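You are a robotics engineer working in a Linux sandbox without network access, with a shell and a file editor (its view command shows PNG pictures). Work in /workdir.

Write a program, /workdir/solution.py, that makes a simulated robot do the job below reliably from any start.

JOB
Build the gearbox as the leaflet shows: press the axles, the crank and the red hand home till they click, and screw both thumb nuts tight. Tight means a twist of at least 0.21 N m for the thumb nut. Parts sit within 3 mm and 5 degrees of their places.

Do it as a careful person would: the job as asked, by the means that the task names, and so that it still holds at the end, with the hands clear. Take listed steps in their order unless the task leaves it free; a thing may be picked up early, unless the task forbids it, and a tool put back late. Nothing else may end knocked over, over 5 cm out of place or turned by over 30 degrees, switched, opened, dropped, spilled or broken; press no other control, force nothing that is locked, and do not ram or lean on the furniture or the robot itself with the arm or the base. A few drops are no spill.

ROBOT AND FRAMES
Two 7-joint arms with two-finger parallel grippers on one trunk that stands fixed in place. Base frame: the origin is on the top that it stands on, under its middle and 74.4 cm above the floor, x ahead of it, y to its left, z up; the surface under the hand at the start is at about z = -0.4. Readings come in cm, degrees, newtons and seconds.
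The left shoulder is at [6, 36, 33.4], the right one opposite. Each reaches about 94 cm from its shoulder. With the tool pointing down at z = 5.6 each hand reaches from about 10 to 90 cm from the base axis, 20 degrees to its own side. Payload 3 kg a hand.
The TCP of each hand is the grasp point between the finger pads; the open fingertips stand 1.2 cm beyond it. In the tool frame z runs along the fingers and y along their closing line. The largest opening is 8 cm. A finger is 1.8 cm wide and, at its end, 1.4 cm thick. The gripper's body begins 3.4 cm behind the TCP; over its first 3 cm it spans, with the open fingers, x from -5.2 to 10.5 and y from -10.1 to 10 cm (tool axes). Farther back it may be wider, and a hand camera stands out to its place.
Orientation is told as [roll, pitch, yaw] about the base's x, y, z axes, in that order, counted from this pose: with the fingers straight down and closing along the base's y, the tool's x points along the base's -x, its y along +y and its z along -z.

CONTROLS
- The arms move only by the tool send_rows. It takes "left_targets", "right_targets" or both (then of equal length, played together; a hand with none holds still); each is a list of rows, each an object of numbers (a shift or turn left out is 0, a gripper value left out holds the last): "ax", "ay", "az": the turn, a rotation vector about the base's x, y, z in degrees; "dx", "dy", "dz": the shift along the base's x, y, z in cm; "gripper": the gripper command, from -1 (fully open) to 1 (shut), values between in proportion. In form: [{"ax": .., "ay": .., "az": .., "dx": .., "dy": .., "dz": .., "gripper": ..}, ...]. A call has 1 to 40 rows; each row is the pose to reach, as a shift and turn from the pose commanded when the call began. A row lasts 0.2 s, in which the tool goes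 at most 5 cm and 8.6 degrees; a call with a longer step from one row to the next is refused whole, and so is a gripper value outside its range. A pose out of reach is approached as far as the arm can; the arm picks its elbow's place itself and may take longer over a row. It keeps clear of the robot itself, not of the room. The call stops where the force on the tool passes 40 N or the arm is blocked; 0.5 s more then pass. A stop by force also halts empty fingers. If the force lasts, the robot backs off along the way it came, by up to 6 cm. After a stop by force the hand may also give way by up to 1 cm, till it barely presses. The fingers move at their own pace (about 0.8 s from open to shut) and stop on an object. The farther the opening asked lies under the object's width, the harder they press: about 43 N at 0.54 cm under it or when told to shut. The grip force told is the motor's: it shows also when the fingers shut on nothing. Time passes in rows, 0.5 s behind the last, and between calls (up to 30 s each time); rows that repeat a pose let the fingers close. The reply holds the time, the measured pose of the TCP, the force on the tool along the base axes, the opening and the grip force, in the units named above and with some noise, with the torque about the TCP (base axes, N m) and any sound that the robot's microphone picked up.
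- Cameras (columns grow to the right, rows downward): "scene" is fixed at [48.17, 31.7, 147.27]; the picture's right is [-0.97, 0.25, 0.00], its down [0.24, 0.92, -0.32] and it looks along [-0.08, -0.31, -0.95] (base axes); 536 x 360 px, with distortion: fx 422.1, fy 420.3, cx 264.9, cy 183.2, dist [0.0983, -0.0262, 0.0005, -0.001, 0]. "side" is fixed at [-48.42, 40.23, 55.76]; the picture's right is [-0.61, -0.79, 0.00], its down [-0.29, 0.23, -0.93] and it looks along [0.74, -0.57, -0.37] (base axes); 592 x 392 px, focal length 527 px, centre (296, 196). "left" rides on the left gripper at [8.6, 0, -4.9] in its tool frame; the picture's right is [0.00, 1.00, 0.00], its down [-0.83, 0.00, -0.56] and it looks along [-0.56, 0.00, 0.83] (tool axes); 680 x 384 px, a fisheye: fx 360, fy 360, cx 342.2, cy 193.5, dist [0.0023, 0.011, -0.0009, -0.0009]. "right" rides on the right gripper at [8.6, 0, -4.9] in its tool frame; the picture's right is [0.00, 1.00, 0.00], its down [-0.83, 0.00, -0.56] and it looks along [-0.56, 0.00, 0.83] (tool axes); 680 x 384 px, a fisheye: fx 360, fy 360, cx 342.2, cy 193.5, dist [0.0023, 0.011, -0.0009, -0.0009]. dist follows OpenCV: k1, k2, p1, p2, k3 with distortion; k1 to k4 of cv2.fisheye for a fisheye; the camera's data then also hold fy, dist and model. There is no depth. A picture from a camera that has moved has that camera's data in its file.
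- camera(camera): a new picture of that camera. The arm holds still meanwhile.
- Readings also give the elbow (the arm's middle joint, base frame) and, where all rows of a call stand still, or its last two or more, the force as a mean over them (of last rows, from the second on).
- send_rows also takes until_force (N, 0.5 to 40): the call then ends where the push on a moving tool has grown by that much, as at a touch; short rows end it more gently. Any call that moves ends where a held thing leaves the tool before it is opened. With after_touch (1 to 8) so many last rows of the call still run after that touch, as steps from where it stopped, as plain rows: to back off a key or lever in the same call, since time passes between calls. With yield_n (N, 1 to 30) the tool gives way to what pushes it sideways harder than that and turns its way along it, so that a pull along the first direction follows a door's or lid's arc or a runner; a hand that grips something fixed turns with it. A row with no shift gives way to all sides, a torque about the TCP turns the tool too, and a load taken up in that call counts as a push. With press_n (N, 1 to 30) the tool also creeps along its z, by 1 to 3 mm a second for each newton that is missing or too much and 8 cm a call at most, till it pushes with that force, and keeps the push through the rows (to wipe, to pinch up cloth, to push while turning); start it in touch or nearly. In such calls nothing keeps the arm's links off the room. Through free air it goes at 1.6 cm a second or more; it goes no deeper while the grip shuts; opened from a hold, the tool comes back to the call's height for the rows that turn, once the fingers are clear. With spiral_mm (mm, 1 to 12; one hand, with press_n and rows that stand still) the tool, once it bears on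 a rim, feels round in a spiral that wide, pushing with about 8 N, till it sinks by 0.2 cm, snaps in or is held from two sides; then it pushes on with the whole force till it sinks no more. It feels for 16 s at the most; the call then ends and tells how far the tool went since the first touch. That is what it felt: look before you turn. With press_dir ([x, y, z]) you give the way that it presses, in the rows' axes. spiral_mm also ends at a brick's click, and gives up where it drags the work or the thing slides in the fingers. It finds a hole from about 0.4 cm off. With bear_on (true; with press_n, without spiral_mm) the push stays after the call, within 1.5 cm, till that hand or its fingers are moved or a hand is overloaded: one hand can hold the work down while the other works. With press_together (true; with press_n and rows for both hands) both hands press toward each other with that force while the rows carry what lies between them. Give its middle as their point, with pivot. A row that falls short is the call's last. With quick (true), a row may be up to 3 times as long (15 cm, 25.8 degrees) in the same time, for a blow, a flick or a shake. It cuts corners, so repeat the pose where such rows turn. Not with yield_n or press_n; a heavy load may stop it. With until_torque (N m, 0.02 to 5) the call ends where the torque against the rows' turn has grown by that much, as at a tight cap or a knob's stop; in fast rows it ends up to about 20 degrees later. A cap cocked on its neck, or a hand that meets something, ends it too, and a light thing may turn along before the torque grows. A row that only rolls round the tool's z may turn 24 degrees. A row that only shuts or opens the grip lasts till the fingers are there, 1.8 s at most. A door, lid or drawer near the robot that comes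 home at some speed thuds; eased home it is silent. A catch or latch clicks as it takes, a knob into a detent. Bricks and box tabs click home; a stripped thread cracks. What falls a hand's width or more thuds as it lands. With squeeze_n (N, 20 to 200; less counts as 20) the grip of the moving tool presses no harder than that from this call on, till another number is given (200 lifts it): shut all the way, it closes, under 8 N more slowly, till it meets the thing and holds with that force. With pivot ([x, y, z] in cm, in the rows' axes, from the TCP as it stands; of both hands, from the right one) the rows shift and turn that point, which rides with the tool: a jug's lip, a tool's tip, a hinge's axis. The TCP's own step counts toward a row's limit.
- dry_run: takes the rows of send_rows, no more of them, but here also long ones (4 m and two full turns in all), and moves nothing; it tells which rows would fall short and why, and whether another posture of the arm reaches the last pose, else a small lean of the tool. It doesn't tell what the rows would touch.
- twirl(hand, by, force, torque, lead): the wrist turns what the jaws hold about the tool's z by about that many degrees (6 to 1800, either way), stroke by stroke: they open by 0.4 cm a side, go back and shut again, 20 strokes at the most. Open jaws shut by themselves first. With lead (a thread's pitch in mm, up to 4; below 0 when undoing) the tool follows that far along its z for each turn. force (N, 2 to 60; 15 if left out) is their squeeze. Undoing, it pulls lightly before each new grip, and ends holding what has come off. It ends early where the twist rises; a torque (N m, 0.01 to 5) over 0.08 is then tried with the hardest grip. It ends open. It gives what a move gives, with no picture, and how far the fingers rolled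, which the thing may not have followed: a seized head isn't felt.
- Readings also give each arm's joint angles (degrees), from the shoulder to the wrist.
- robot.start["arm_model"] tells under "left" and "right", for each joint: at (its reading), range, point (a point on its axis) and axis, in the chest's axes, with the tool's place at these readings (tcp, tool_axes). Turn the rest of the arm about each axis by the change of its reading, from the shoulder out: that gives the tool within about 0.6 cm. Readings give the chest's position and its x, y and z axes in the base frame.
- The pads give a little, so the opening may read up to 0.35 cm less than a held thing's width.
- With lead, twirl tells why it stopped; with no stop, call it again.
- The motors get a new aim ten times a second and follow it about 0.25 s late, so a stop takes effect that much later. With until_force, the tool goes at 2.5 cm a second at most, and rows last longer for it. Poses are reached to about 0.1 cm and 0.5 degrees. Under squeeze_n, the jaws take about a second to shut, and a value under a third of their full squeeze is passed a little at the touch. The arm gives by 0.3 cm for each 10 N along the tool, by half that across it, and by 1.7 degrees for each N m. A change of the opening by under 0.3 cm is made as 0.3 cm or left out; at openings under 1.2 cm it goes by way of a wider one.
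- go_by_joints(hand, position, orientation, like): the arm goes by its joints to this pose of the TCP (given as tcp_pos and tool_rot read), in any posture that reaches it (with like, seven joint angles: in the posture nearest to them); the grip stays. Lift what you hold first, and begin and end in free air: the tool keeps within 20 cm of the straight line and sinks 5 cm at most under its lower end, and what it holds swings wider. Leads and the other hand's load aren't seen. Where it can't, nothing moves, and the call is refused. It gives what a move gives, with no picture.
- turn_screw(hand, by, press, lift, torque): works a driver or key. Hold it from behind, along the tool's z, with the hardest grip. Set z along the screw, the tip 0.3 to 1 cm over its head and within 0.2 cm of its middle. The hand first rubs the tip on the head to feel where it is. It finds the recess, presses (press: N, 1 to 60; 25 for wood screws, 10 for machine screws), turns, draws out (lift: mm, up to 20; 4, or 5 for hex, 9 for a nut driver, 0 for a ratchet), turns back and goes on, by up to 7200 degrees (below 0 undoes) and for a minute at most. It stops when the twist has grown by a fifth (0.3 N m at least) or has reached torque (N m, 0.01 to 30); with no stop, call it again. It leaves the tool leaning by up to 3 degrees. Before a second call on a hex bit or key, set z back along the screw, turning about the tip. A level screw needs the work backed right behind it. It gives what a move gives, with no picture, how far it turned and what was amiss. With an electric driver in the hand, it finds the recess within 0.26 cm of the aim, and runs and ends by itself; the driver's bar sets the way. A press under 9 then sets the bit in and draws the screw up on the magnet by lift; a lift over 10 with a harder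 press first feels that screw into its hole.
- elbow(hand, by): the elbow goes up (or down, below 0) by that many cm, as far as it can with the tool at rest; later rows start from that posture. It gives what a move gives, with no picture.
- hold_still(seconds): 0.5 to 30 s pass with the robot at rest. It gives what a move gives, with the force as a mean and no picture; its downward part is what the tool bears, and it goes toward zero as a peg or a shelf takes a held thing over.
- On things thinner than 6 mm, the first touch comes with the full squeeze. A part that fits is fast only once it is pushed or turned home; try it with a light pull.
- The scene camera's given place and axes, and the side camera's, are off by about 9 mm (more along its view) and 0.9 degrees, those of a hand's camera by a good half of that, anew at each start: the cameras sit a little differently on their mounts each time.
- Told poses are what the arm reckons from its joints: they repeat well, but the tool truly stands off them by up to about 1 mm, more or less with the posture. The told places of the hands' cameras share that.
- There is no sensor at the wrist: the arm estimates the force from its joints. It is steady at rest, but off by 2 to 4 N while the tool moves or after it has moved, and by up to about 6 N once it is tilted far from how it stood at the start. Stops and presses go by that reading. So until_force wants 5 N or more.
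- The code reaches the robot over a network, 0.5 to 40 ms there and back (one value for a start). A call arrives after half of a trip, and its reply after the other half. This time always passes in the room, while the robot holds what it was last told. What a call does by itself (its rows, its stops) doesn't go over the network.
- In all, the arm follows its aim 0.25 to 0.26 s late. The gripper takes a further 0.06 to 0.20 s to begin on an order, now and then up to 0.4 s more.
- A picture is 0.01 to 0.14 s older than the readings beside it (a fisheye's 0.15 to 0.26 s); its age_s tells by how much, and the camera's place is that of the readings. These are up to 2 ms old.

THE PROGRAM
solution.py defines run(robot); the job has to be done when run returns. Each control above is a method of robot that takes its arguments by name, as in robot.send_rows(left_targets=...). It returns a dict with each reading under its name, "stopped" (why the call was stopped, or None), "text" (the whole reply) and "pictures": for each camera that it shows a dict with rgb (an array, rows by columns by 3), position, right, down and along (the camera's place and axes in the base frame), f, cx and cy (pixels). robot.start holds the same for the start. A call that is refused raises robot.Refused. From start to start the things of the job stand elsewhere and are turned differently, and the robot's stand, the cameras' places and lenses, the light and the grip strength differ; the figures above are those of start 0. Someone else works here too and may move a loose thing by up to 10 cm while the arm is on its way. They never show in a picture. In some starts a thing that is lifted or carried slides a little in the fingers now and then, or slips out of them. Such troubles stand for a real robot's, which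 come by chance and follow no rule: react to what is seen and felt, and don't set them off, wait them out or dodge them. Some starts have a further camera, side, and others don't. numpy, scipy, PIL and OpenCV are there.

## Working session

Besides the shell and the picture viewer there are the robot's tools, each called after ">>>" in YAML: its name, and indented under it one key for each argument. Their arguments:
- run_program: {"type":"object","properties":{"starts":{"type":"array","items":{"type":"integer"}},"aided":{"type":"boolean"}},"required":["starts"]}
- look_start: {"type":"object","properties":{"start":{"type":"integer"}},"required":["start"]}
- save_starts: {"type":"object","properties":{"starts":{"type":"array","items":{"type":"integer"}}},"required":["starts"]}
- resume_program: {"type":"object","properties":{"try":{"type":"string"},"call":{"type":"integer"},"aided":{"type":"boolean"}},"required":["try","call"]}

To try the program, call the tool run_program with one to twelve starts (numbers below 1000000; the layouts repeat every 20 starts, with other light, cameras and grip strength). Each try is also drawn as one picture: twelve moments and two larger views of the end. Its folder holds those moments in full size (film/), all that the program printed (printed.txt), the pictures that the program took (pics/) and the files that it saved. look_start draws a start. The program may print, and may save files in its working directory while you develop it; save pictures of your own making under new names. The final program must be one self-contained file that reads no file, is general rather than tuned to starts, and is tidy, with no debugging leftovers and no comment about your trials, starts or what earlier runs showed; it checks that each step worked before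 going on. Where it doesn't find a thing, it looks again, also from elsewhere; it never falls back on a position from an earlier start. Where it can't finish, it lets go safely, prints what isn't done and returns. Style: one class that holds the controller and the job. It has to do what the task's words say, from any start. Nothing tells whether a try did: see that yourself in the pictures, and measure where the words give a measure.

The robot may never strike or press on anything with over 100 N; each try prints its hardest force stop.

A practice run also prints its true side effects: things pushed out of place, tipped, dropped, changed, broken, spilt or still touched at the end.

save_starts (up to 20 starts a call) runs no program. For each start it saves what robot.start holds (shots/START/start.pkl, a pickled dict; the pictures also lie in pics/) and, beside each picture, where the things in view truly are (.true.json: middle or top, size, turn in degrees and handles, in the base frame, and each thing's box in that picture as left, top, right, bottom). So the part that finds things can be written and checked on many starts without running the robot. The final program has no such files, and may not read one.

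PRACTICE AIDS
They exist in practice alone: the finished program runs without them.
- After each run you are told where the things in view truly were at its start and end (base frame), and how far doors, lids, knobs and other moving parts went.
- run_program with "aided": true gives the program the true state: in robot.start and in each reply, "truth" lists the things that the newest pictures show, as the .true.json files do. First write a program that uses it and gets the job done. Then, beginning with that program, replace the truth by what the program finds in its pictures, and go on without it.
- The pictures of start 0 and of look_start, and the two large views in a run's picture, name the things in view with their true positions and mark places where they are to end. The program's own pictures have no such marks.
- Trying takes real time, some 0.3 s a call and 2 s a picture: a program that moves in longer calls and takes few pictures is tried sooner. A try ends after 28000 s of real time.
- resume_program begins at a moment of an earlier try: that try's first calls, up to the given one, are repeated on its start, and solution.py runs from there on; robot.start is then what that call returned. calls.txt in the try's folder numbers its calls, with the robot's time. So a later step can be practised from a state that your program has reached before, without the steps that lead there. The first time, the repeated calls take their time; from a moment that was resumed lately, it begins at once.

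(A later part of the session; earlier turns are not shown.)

View /workdir/v/scenes0.png

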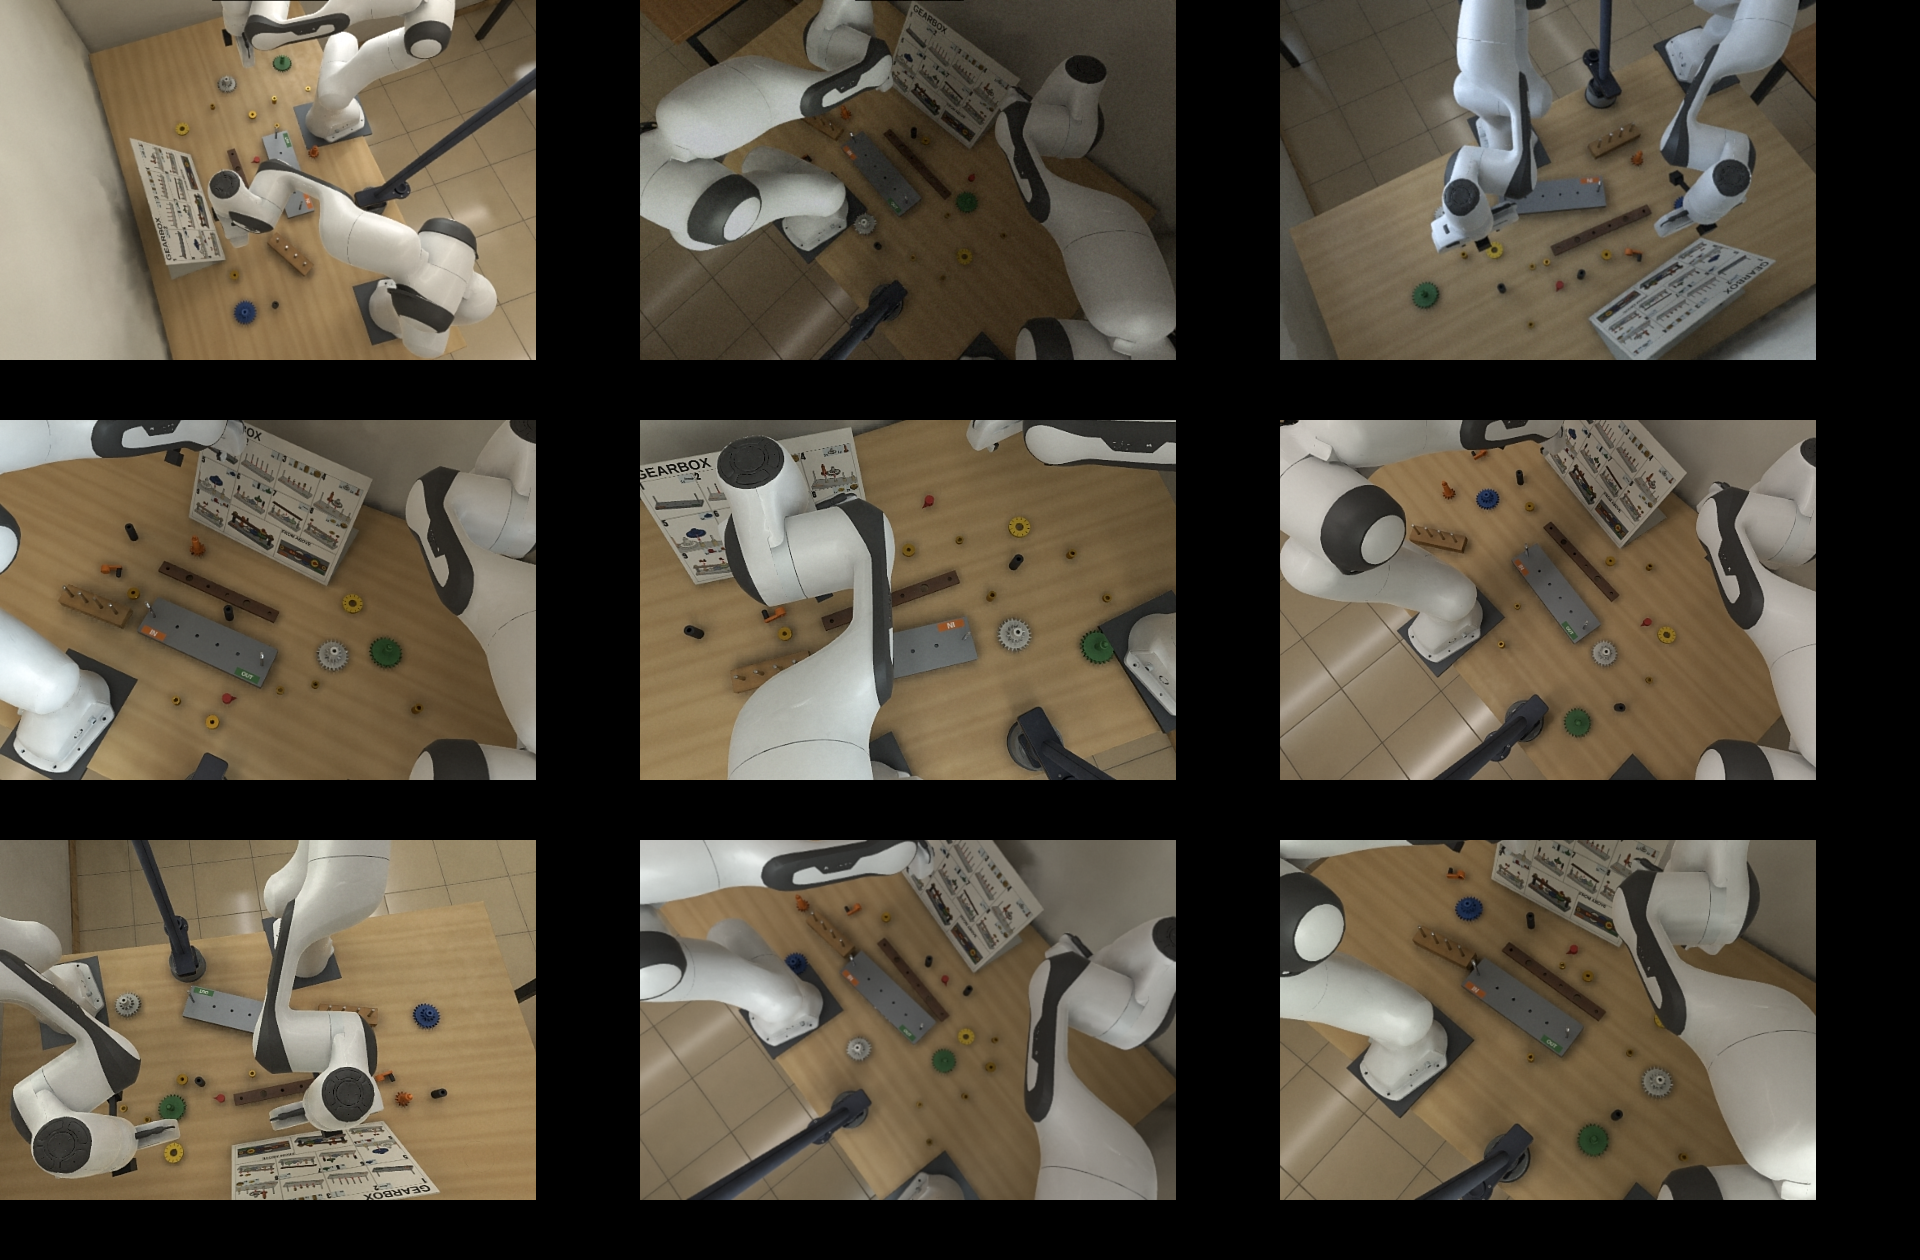

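View /workdir/v/scenes1.png

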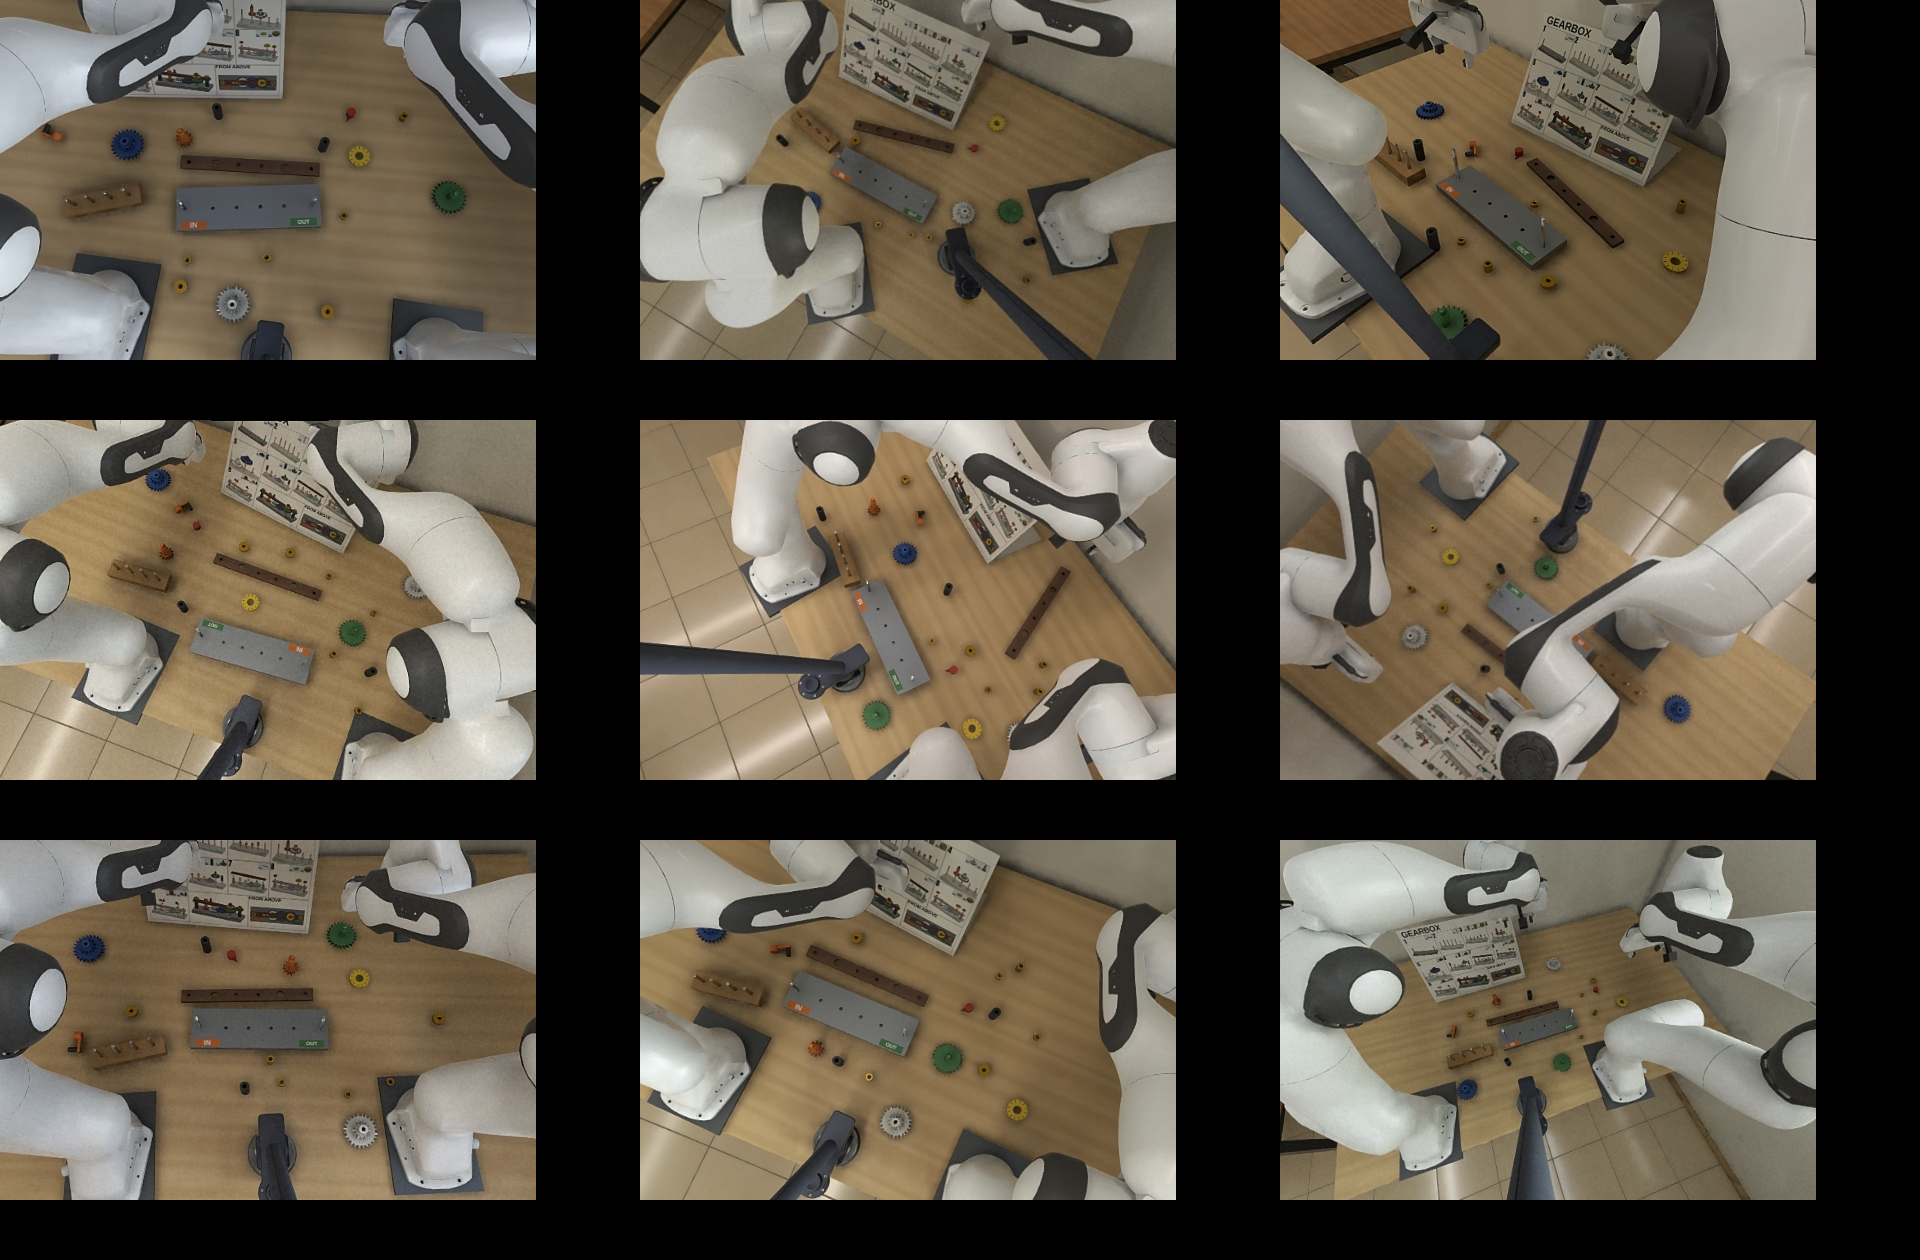

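```bash
cd /workdir; python3 - <<'E'
import json,glob,collections
names=collections.Counter()
for s in range(20):
    if s==9: continue
    T={}
    for f in glob.glob(f'shots/{s}/pics/*.true.json'):
        j=json.load(open(f))
        for t in j['things']:
            t.pop('box',None)
            T[(t['name'],tuple(t.get('centre',t.get('top',[]))))]=t
    for k in T: names[k[0]]+=1
    b=[t for t in T.values() if t['name']=='gearbox base'][0]
    br=[t for t in T.values() if t['name']=='wooden bridge'][0]
    ax=[t['centre'][:2] for t in T.values() if t['name']=='steel axle']
    xs=[t['centre'][0] for t in T.values()]; ys=[t['centre'][1] for t in T.values()]
    print(s,len(T),b['centre'],b['yaw'],b['foot_top_z'],br['centre'],br['yaw'],ax[0],(min(xs),max(xs)),(min(ys),max(ys)), sorted(set((t['name'],tuple(t['size'])) for t in T.values() if 'gear' in t['name'] or 'pin' in t['name'])) if s<0 else '')
print(names)
E
```

```text
0 16 [25.8, -18.6, 5.0] -89.0 [-0.4, 10.4] [42.3, -17.0, 0.1] -85.0 [29.8, 15.4] (8.0, 59.6) (-65.0, 25.3) 
1 16 [27.7, 32.7, 4.9] -94.0 [-0.5, 10.3] [39.5, 26.5, 0.0] -93.0 [23.6, 67.6] (9.8, 46.3) (-11.7, 77.5) 
2 16 [26.7, -31.2, 5.0] -109.0 [-0.4, 10.4] [42.8, -21.9, 0.1] -91.0 [17.5, 1.5] (17.5, 59.0) (-76.9, 5.2) 
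3 16 [30.6, 15.5, 5.4] -90.0 [0.0, 10.8] [43.9, 19.5, 0.5] -91.0 [27.1, 50.5] (7.1, 54.8) (-34.9, 52.0) 
4 16 [29.8, 17.0, 4.4] 77.0 [-1.0, 9.8] [42.1, 13.3, -0.5] -96.0 [40.1, 49.7] (11.7, 54.3) (-31.4, 55.3) 
5 16 [32.2, 21.3, 4.8] -97.0 [-0.6, 10.2] [45.5, 23.5, -0.1] -94.0 [14.2, 64.5] (9.4, 59.3) (-16.3, 70.8) 
6 16 [19.6, 12.1, 5.4] -118.0 [0.0, 10.8] [44.8, 20.8, 0.5] -93.0 [30.1, 48.1] (8.1, 56.2) (-30.2, 65.1) 
7 16 [29.2, 21.2, 4.9] -81.0 [-0.5, 10.3] [39.2, 21.3, 0.0] -88.0 [25.6, 54.4] (12.1, 50.3) (-21.5, 62.2) 
8 16 [30.5, 22.8, 4.6] -86.0 [-0.8, 10.0] [41.5, 21.5, -0.3] -87.0 [28.1, 55.6] (5.2, 52.1) (-30.8, 55.6) 
10 16 [31.2, 8.5, 4.6] -80.0 [-0.8, 10.0] [41.5, 9.7, -0.3] -85.0 [26.3, 47.2] (9.4, 58.5) (-36.9, 47.2) 
11 16 [25.7, 17.3, 4.9] -130.0 [-0.5, 10.3] [40.3, 8.0, 0.0] -116.0 [52.2, 38.8] (-10.2, 52.2) (-22.3, 55.4) 
12 16 [31.9, 24.2, 4.5] -95.0 [-0.9, 9.9] [46.5, 15.3, -0.4] 76.0 [28.0, 61.2] (6.6, 60.0) (-14.5, 67.8) 
13 16 [19.3, 5.7, 5.2] 97.0 [-0.2, 10.6] [41.3, 10.3, 0.3] -88.0 [26.3, 49.9] (15.6, 57.6) (-30.5, 53.5) 
14 16 [15.9, 2.1, 5.2] -99.0 [-0.2, 10.6] [56.5, -15.9, 0.3] -159.0 [18.7, 35.2] (1.0, 56.5) (-40.0, 46.1) 
15 16 [25.8, 13.6, 4.6] -88.0 [-0.8, 10.0] [39.4, 13.3, -0.3] -86.0 [22.3, 46.7] (0.8, 52.0) (-31.1, 58.5) 
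16 16 [29.3, 1.0, 4.6] -94.0 [-0.8, 10.0] [38.7, 3.5, -0.3] -93.0 [24.6, 38.2] (3.7, 54.0) (-28.5, 43.1) 
17 16 [29.6, 10.8, 4.7] -88.0 [-0.7, 10.1] [40.3, 11.7, -0.2] -89.0 [21.3, 46.9] (10.3, 58.3) (-36.0, 52.8) 
18 16 [28.2, -10.3, 5.3] -87.0 [-0.1, 10.7] [37.3, -5.7, 0.4] -88.0 [23.4, 25.1] (11.2, 60.1) (-55.1, 25.1) 
19 16 [31.0, 3.9, 4.8] 81.0 [-0.6, 10.2] [13.4, 9.8, -0.1] 97.0 [28.2, 40.2] (13.4, 58.0) (-44.3, 53.9) 
Counter({'steel axle': 57, 'short brass collar': 38, 'double gear': 38, 'pillar sleeve': 38, 'gearbox base': 19, 'medium brass collar': 19, 'tall brass collar': 19, 'input pinion': 19, 'output gear': 19, 'wooden bridge': 19, 'scale ring': 19})
```

```bash
cd /workdir; mkdir -p dev; cat > dev/geo.py <<'E'
import numpy as np, cv2, json, pickle
from PIL import Image
def Rc(p): return np.array([p['right'],p['down'],p['along']],float)
def K(p): return np.array([[p['f'],0,p['cx']],[0,p.get('fy',p['f']),p['cy']],[0,0,1.]])
def rays(p,uv):
    uv=np.asarray(uv,float).reshape(-1,1,2)
    if p.get('model')=='fisheye': n=cv2.fisheye.undistortPoints(uv,K(p),np.array(p['dist'],float))
    else: n=cv2.undistortPoints(uv,K(p),np.array(p.get('dist',[0,0,0,0,0]),float))
    n=np.c_[n.reshape(-1,2),np.ones(len(n))]@Rc(p)
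    return n/np.linalg.norm(n,axis=1,keepdims=True)
def proj(p,P):
    q=(np.asarray(P,float).reshape(-1,3)-np.array(p['position']))@Rc(p).T
    if p.get('model')=='fisheye':
        r=np.hypot(q[:,0],q[:,1]); th=np.arctan2(r,q[:,2]); k=p['dist']; t2=th*th
        s=th*(1+t2*(k[0]+t2*(k[1]+t2*(k[2]+t2*k[3]))))/np.maximum(r,1e-9)
        return np.c_[p['f']*q[:,0]*s+p['cx'],p['fy']*q[:,1]*s+p['cy']]
    return cv2.projectPoints(q,np.zeros(3),np.zeros(3),K(p),np.array(p.get('dist',[0,0,0,0,0]),float))[0].reshape(-1,2)
def tri(obs):
    A=np.zeros((3,3));b=np.zeros(3)
    for p,uv in obs:
        d=rays(p,uv)[0]; M=np.eye(3)-np.outer(d,d); A+=M; b+=M@np.array(p['position'])
    return np.linalg.solve(A,b)
def onz(p,uv,z):
    d=rays(p,uv); o=np.array(p['position']); return o+d*((z-o[2])/d[:,2])[:,None]
def load(path):
    p=json.load(open(path[:-4]+'.json')); p['rgb']=np.array(Image.open(path).convert('RGB')); 
    for k in ('position','right','down','along'): p[k]=np.array(p[k])
    return p
E
python3 - <<'E'
import sys; sys.path.insert(0,'dev')
from geo import *
sc=load('shots/0/pics/000_scene.png'); sd=load('shots/0/pics/000_side.png'); l=load('shots/0/pics/000_left.png')
print(tri([(sc,(166,265)),(sd,(81,128))]), tri([(sc,(130,139)),(sd,(239,105))]))
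print(onz(l,[(408,123),(84,152)],-0.4))
E
```

```text
[70.93414919  8.81563    26.74515297] [ 74.66877231 -33.60197964  25.40676624]
[[ 55.25826107   7.12283737  -0.4       ]
 [ 57.82435035 -34.82821361  -0.4       ]]
```

```bash
cd /workdir; cat > dev/base.py <<'E'
import numpy as np, cv2, json
from scipy.spatial.transform import Rotation as Rot
R0=np.diag([-1.,1,-1])
class B:
    def __init__(s,robot):
        s.r=robot; s.last=robot.start
        s.p={h:np.array(robot.start[h+'_tcp_pos'],float) for h in ('left','right')}
        s.R={h:Rot.from_euler('xyz',robot.start[h+'_tool_rot'],degrees=True) for h in ('left','right')}
    def go(s,h,p=None,rpy=None,grip=None,step=4.5,hold=0,**kw):
        p=s.p[h] if p is None else np.array(p,float)
        R=s.R[h] if rpy is None else Rot.from_euler('xyz',rpy,degrees=True)
        d=p-s.p[h]; a=(R*s.R[h].inv()).as_rotvec(degrees=True)
        n=int(max(1,np.ceil(np.linalg.norm(d)/step),np.ceil(np.linalg.norm(a)/8)))
        rows=[]
        for i in list(range(1,n+1))+[n]*hold:
            r=dict(zip(('dx','dy','dz','ax','ay','az'),map(float,np.r_[d,a]*i/n)))
            if grip is not None: r['gripper']=grip
            rows.append(r)
        s.last=s.r.send_rows(**{h+'_targets':rows},**kw)
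        s.p[h]=p; s.R[h]=R
        if s.last['stopped'] or 'press_n' in kw or np.linalg.norm(np.array(s.last[h+'_tcp_pos'])-p)>0.5: s.sync(h)
        return s.last
    def sync(s,h):
        s.p[h]=np.array(s.last[h+'_tcp_pos'],float); s.R[h]=Rot.from_euler('xyz',s.last[h+'_tool_rot'],degrees=True)
    def say(s,h,tag=''):
        L=s.last
        extra=[l for l in L['text'].split('\n') if not l.startswith(('left_','right_','chest','time'))]
        print(tag,L['time'],L[h+'_tcp_pos'],L[h+'_tool_rot'],'F',L[h+'_ft_force'],'T',L[h+'_wrist_torque'],'op',L[h+'_opening'],L[h+'_finger_force'],L['stopped'],extra)
E
cat dev/base.py > solution.py; cat >> solution.py <<'E'
def run(robot):
    b=B(robot)
    print([m for m in dir(robot) if not m.startswith('_')])
    print(robot.start.get('truth'))
    BL=np.array([55.3,7.1,-0.4]); BR=np.array([57.8,-34.8,-0.4]); up=np.array([15.5,1,26.])
    n=np.cross(BR-BL,up); n/=np.linalg.norm(n)
    R=Rot.from_euler('xyz',[0,-26,3.5],degrees=True).as_matrix()@R0
    first=True
    for h,cols in (('left',(0,1)),('right',(2,3))):
        for c in cols:
            for v in ((0.75,0.45,0.17) if c%2==0 else (0.17,0.45,0.75)):
                tgt=BL+(BR-BL)*(c+.5)/4+up*v
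                cam=tgt+n*14
                r=b.go(h,cam-R@np.array([8.6,0,-4.9]),[0,-26,3.5]); b.say(h)
                if first: print(r['text'],r.keys(),r['pictures'].keys())
                r=robot.camera(camera=h)
                if first: print(r['text'],r.keys(),r.get('truth'))
                first=False
        b.go(h,[35,30 if h=='left' else -40,30],[0,0,0])
E
```

```text
(no output)
```

>>> run_program:
  starts: [0]
  aided: true

```text
start 0: the program ran to its end; ended at 20 s after 26 calls; force stops 0; side effects: none; picture: runs/002_start0/film.png
truly, at the start (base frame, cm): gearbox base middle [25.8, -18.6, 5.0], turned -89.0 degrees; short brass collar middle [8.0, -50.9, 0.1], turned 122.0 degrees; short brass collar middle [24.2, -38.6, 0.1], turned -50.0 degrees; medium brass collar middle [46.3, -52.8, 0.7], turned 154.0 degrees; tall brass collar middle [22.3, -49.0, 1.2], turned 32.0 degrees; input pinion middle [13.9, -24.0, 3.1], turned -5.0 degrees; double gear middle [38.4, -61.4, 1.8], turned -18.0 degrees; double gear middle [52.9, 24.9, 1.2], turned -179.0 degrees; output gear middle [14.6, -65.0, 2.3], turned 40.0 degrees; pillar sleeve middle [42.7, 25.3, 2.3], turned -112.0 degrees; pillar sleeve middle [34.8, -16.2, 2.3], turned 81.0 degrees; wooden bridge middle [42.3, -17.0, 0.1], turned -85.0 degrees; scale ring middle [59.6, -46.7, 0.1], turned -3.0 degrees; steel axle middle [29.8, 15.4, 4.0], turned -147.0 degrees; steel axle middle [32.0, 12.1, 4.0], turned -147.0 degrees; steel axle middle [34.2, 8.7, 4.0], turned -147.0 degrees
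truly, at the end (base frame, cm): gearbox base middle [25.8, -18.6, 5.0], turned -89.0 degrees; short brass collar middle [8.0, -50.9, 0.1], turned 122.0 degrees; short brass collar middle [24.2, -38.6, 0.1], turned -50.0 degrees; medium brass collar middle [46.3, -52.8, 0.7], turned 154.0 degrees; tall brass collar middle [22.3, -49.0, 1.2], turned 32.0 degrees; input pinion middle [13.9, -24.0, 3.1], turned -5.0 degrees; double gear middle [38.4, -61.4, 1.8], turned -18.0 degrees; double gear middle [52.9, 24.9, 1.2], turned -179.0 degrees; output gear middle [14.6, -65.0, 2.3], turned 40.0 degrees; pillar sleeve middle [42.7, 25.3, 2.3], turned -112.0 degrees; pillar sleeve middle [34.8, -16.2, 2.3], turned 81.0 degrees; wooden bridge middle [42.3, -17.0, 0.1], turned -85.0 degrees; scale ring middle [59.6, -46.7, 0.1], turned -3.0 degrees; steel axle middle [29.8, 15.4, 4.0], turned -147.0 degrees; steel axle middle [32.0, 12.1, 4.0], turned -147.0 degrees; steel axle middle [34.2, 8.7, 4.0], turned -147.0 degrees
: [42.3, -17.0, 0.1], 'size': [33.0, 3.2, 1.0], 'yaw': -85.0, 'tilt': 0, 'foot_top_z': [-0.4, 0.6]}, {'name': 'scale ring', 'centre': [59.6, -46.7, 0.1], 'size': [5.0, 5.0, 0.9], 'yaw': -3.0, 'tilt': 0, 'foot_top_z': [-0.4, 0.5]}, {'name': 'steel axle', 'centre': [29.8, 15.4, 4.0], 'size': [0.8, 0.8, 7.5], 'yaw': -147.0, 'tilt': 0, 'foot_top_z': [0.2, 7.7]}, {'name': 'steel axle', 'centre': [32.0, 12.1, 4.0], 'size': [0.8, 0.8, 7.5], 'yaw': -147.0, 'tilt': 0, 'foot_top_z': [0.2, 7.7]}, {'name': 'steel axle', 'centre': [34.2, 8.7, 4.0], 'size': [0.8, 0.8, 7.5], 'yaw': -147.0, 'tilt': 0, 'foot_top_z': [0.2, 7.7]}]
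 2.6 [60.41, 2.16, 17.83] [0.0, -26.3, 3.5] F [0.9, 1.3, 0.8] T [-0.07, 0.12, -0.06] op 8.0 0.0 None ["left joints allow a turn about the tool's z of: [290.0, -120.0]"]
 3.5 [56.13, 1.88, 10.59] [0.0, -26.3, 3.5] F [0.7, 0.1, 0.4] T [0.06, 0.12, -0.07] op 8.0 0.0 None ["left joints allow a turn about the tool's z of: [300.0, -120.0]"]
 4.7 [56.76, -8.59, 10.56] [0.2, -26.1, 3.5] F [0.4, 0.3, -0.1] T [-0.04, 0.14, -0.14] op 8.0 0.1 None ["left joints allow a turn about the tool's z of: [300.0, -100.0]"]
 5.6 [61.08, -8.3, 17.86] [0.1, -26.0, 3.4] F [-1.0, 0.1, -0.1] T [-0.04, -0.12, -0.04] op 8.0 0.1 None ["left joints allow a turn about the tool's z of: [290.0, -100.0]"]
 6.9 [65.7, -8.0, 25.73] [0.1, -26.1, 3.4] F [0.3, 0.0, 0.5] T [0.04, 0.22, -0.06] op 8.0 0.2 None ["left joints allow a turn about the tool's z of: [280.0, -100.0]"]
 12.4 [66.34, -18.44, 25.62] [-0.2, -25.9, 3.5] F [-0.3, 0.7, -0.5] T [0.15, -0.12, 0.01] op 8.0 0.1 None ["right joints allow a turn about the tool's z of: [90.0, -270.0]"]
 13.5 [61.65, -18.76, 17.82] [0.0, -26.2, 3.4] F [1.1, 0.3, 1.0] T [0.02, 0.15, -0.05] op 8.0 0.1 None ["right joints allow a turn about the tool's z of: [150.0, -280.0]"]
 14.5 [57.32, -19.05, 10.63] [0.0, -26.3, 3.4] F [0.8, 0.5, -0.6] T [0.03, 0.01, -0.01] op 8.0 0.1 None ["right joints allow a turn about the tool's z of: [160.0, -300.0]"]
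 15.6 [57.93, -29.53, 10.55] [0.1, -26.1, 3.5] F [0.9, -0.9, -1.1] T [0.13, 0.04, 0.0] op 8.0 0.0 None ["right joints allow a turn about the tool's z of: [30.0, -360.0]"]
 16.8 [62.24, -29.29, 17.83] [0.0, -25.9, 3.5] F [0.8, 1.0, 0.3] T [0.06, 0.05, -0.1] op 8.0 0.1 None ["right joints allow a turn about the tool's z of: [170.0, -270.0]"]
 18.0 [66.93, -28.92, 25.65] [0.0, -25.9, 3.5] F [0.4, -0.7, -0.4] T [0.17, 0.1, 0.04] op 8.0 0.1 None ["right joints allow a turn about the tool's z of: [110.0, -260.0]"]
```

```bash
cd /workdir; ls runs/002_start0 runs/002_start0/pics; cut -c1-700 runs/002_start0/printed.txt | head -60; cat runs/002_start0/calls.txt | cut -c1-200 | head -5; python3 -c "
from PIL import Image
import glob
fs=sorted(glob.glob('runs/002_start0/pics/*.png'))
fs=[f for f in fs if '/000' not in f]
print(len(fs))
"
```

```text
runs/002_start0:
calls.txt
film
film.png
pics
printed.txt
solution.py

runs/002_start0/pics:
000_left.json
000_left.png
000_right.json
000_right.png
000_scene.json
000_scene.png
000_side.json
000_side.png
002_left.json
002_left.png
004_left.json
004_left.png
006_left.json
006_left.png
008_left.json
008_left.png
011_left.json
011_left.png
013_left.json
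013_left.png
017_right.json
017_right.png
019_right.json
019_right.png
021_right.json
021_right.png
023_right.json
023_right.png
025_right.json
025_right.png
028_right.json
028_right.png
['Refused', 'start']
[{'name': 'gearbox base', 'centre': [25.8, -18.6, 5.0], 'size': [33.0, 10.0, 10.8], 'yaw': -89.0, 'tilt': 0, 'foot_top_z': [-0.4, 10.4]}, {'name': 'short brass collar', 'centre': [8.0, -50.9, 0.1], 'size': [1.8, 1.8, 1.0], 'yaw': 122.0, 'tilt': 0, 'foot_top_z': [-0.4, 0.6]}, {'name': 'short brass collar', 'centre': [24.2, -38.6, 0.1], 'size': [1.8, 1.8, 1.0], 'yaw': -50.0, 'tilt': 0, 'foot_top_z': [-0.4, 0.6]}, {'name': 'medium brass collar', 'centre': [46.3, -52.8, 0.7], 'size': [1.8, 1.8, 2.1], 'yaw': 154.0, 'tilt': 0, 'foot_top_z': [-0.4, 1.7]}, {'name': 'tall brass collar', 'centre': [22.3, -49.0, 1.2], 'size': [1.8, 1.8, 3.2], 'yaw': 32.0, 'tilt': 0, 'foot_top_z': [-0.4, 2.8]}, {'name':
 1.4 [65.07, 2.49, 25.62] [0.1, -26.0, 3.4] F [-0.3, 0.7, -0.6] T [0.0, 0.02, -0.11] op 8.0 0.0 None ["left joints allow a turn about the tool's z of: [280.0, -120.0]"]
time: 1.4
left_tcp_pos: [65.07, 2.49, 25.62]
left_tool_rot: [0.1, -26.0, 3.4]
left_ft_force: [-0.3, 0.7, -0.6]
left_wrist_torque: [0.0, 0.02, -0.11]
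left_opening: 8.0
left_finger_force: 0.0
left_joint angles: [29.1, 18.9, 1.9, 111.3, -29.7, 31.4, 57.2]
left_elbow: [21.6, 26.99, 60.61]
right_tcp_pos: [33.25, -49.78, 36.67]
right_tool_rot: [0.0, 0.1, 0.0]
right_ft_force: [0.2, 0.1, 0.2]
right_wrist_torque: [0.0, 0.0, -0.02]
right_opening: 8.0
right_finger_force: 0.2
right_joint angles: [-24.8, -46.7, -1.7, 154.3, -1.3, 72.5, -25.6]
right_elbow: [-9.9, -28.89, 61.11]
left joints allow a turn about the tool's z of: [280.0, -120.0]
chest position: [-0.01, -0.0, 33.4]
chest axes: [[1.0, 0.0, 0.0], [0.0, 1.0, 0.0], [0.0, 0.0, 1.0]] dict_keys(['stopped', 'text', 'time', 'left_tcp_pos', 'left_tool_rot', 'left_ft_force', 'left_wrist_torque', 'left_opening', 'left_finger_force', 'left_joint angles', 'left_elbow', 'right_tcp_pos', 'right_tool_rot', 'right_ft_force', 'right_wrist_torque', 'right_opening', 'right_finger_force', 'right_joint angles', 'right_elbow', "left joints allow a turn about the tool's z of", 'chest position', 'chest axes', 'truth', 'pictures']) dict_keys([])
taken dict_keys(['stopped', 'text', 'taken', 'truth', 'pictures']) [{'name': 'gearbox base', 'centre': [25.8, -18.6, 5.0], 'size': [33.0, 10.0, 10.8], 'yaw': -89.0, 'tilt': 0, 'foot_top_z': [-0.4, 10.4]}, {'name': 'short brass collar', 'centre': [8.0, -50.9, 0.1], 'size': [1.8, 1.8, 1.0], 'yaw': 122.0, 'tilt': 0, 'foot_top_z': [-0.4, 0.6]}, {'name': 'short brass collar', 'centre': [24.2, -38.6, 0.1], 'size': [1.8, 1.8, 1.0], 'yaw': -50.0, 'tilt': 0, 'foot_top_z': [-0.4, 0.6]}, {'name': 'medium brass collar', 'centre': [46.3, -52.8, 0.7], 'size': [1.8, 1.8, 2.1], 'yaw': 154.0, 'tilt': 0, 'foot_top_z': [-0.4, 1.7]}, {'name': 'tall brass collar', 'centre': [22.3, -49.0, 1.2], 'size': [1.8, 1.8,
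 2.6 [60.41, 2.16, 17.83] [0.0, -26.3, 3.5] F [0.9, 1.3, 0.8] T [-0.07, 0.12, -0.06] op 8.0 0.0 None ["left joints allow a turn about the tool's z of: [290.0, -120.0]"]
 3.5 [56.13, 1.88, 10.59] [0.0, -26.3, 3.5] F [0.7, 0.1, 0.4] T [0.06, 0.12, -0.07] op 8.0 0.0 None ["left joints allow a turn about the tool's z of: [300.0, -120.0]"]
 4.7 [56.76, -8.59, 10.56] [0.2, -26.1, 3.5] F [0.4, 0.3, -0.1] T [-0.04, 0.14, -0.14] op 8.0 0.1 None ["left joints allow a turn about the tool's z of: [300.0, -100.0]"]
 5.6 [61.08, -8.3, 17.86] [0.1, -26.0, 3.4] F [-1.0, 0.1, -0.1] T [-0.04, -0.12, -0.04] op 8.0 0.1 None ["left joints allow a turn about the tool's z of: [290.0, -100.0]"]
 6.9 [65.7, -8.0, 25.73] [0.1, -26.1, 3.4] F [0.3, 0.0, 0.5] T [0.04, 0.22, -0.06] op 8.0 0.2 None ["left joints allow a turn about the tool's z of: [280.0, -100.0]"]
 12.4 [66.34, -18.44, 25.62] [-0.2, -25.9, 3.5] F [-0.3, 0.7, -0.5] T [0.15, -0.12, 0.01] op 8.0 0.1 None ["right joints allow a turn about the tool's z of: [90.0, -270.0]"]
 13.5 [61.65, -18.76, 17.82] [0.0, -26.2, 3.4] F [1.1, 0.3, 1.0] T [0.02, 0.15, -0.05] op 8.0 0.1 None ["right joints allow a turn about the tool's z of: [150.0, -280.0]"]
 14.5 [57.32, -19.05, 10.63] [0.0, -26.3, 3.4] F [0.8, 0.5, -0.6] T [0.03, 0.01, -0.01] op 8.0 0.1 None ["right joints allow a turn about the tool's z of: [160.0, -300.0]"]
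 15.6 [57.93, -29.53, 10.55] [0.1, -26.1, 3.5] F [0.9, -0.9, -1.1] T [0.13, 0.04, 0.0] op 8.0 0.0 None ["right joints allow a turn about the tool's z of: [30.0, -360.0]"]
 16.8 [62.24, -29.29, 17.83] [0.0, -25.9, 3.5] F [0.8, 1.0, 0.3] T [0.06, 0.05, -0.1] op 8.0 0.1 None ["right joints allow a turn about the tool's z of: [170.0, -270.0]"]
 18.0 [66.93, -28.92, 25.65] [0.0, -25.9, 3.5] F [0.4, -0.7, -0.4] T [0.17, 0.1, 0.04] op 8.0 0.1 None ["right joints allow a turn about the tool's z of: [110.0, -260.0]"]
1 1.4 s send_rows
2 1.5 s camera
3 2.6 s send_rows
4 2.6 s camera
5 3.5 s send_rows
12
```

```bash
cd /workdir; python3 -c "
from PIL import Image
import glob
fs=sorted(glob.glob('runs/002_start0/pics/*.png'))
fs=[f for f in fs if '/000' not in f]
order=[[0,5,6,11],[1,4,7,10],[2,3,8,9]]
for r,row in enumerate(order):
    W=Image.new('RGB',(1760,1400))
    for i,k in enumerate(row):
        im=Image.open(fs[k]).rotate(180).crop((120,20,560,370)).resize((880,700),Image.LANCZOS)
        W.paste(im,((i%2)*880,(i//2)*700))
    W.save(f'v/leaf{r}.png')
"
```

```text
(no output)
```

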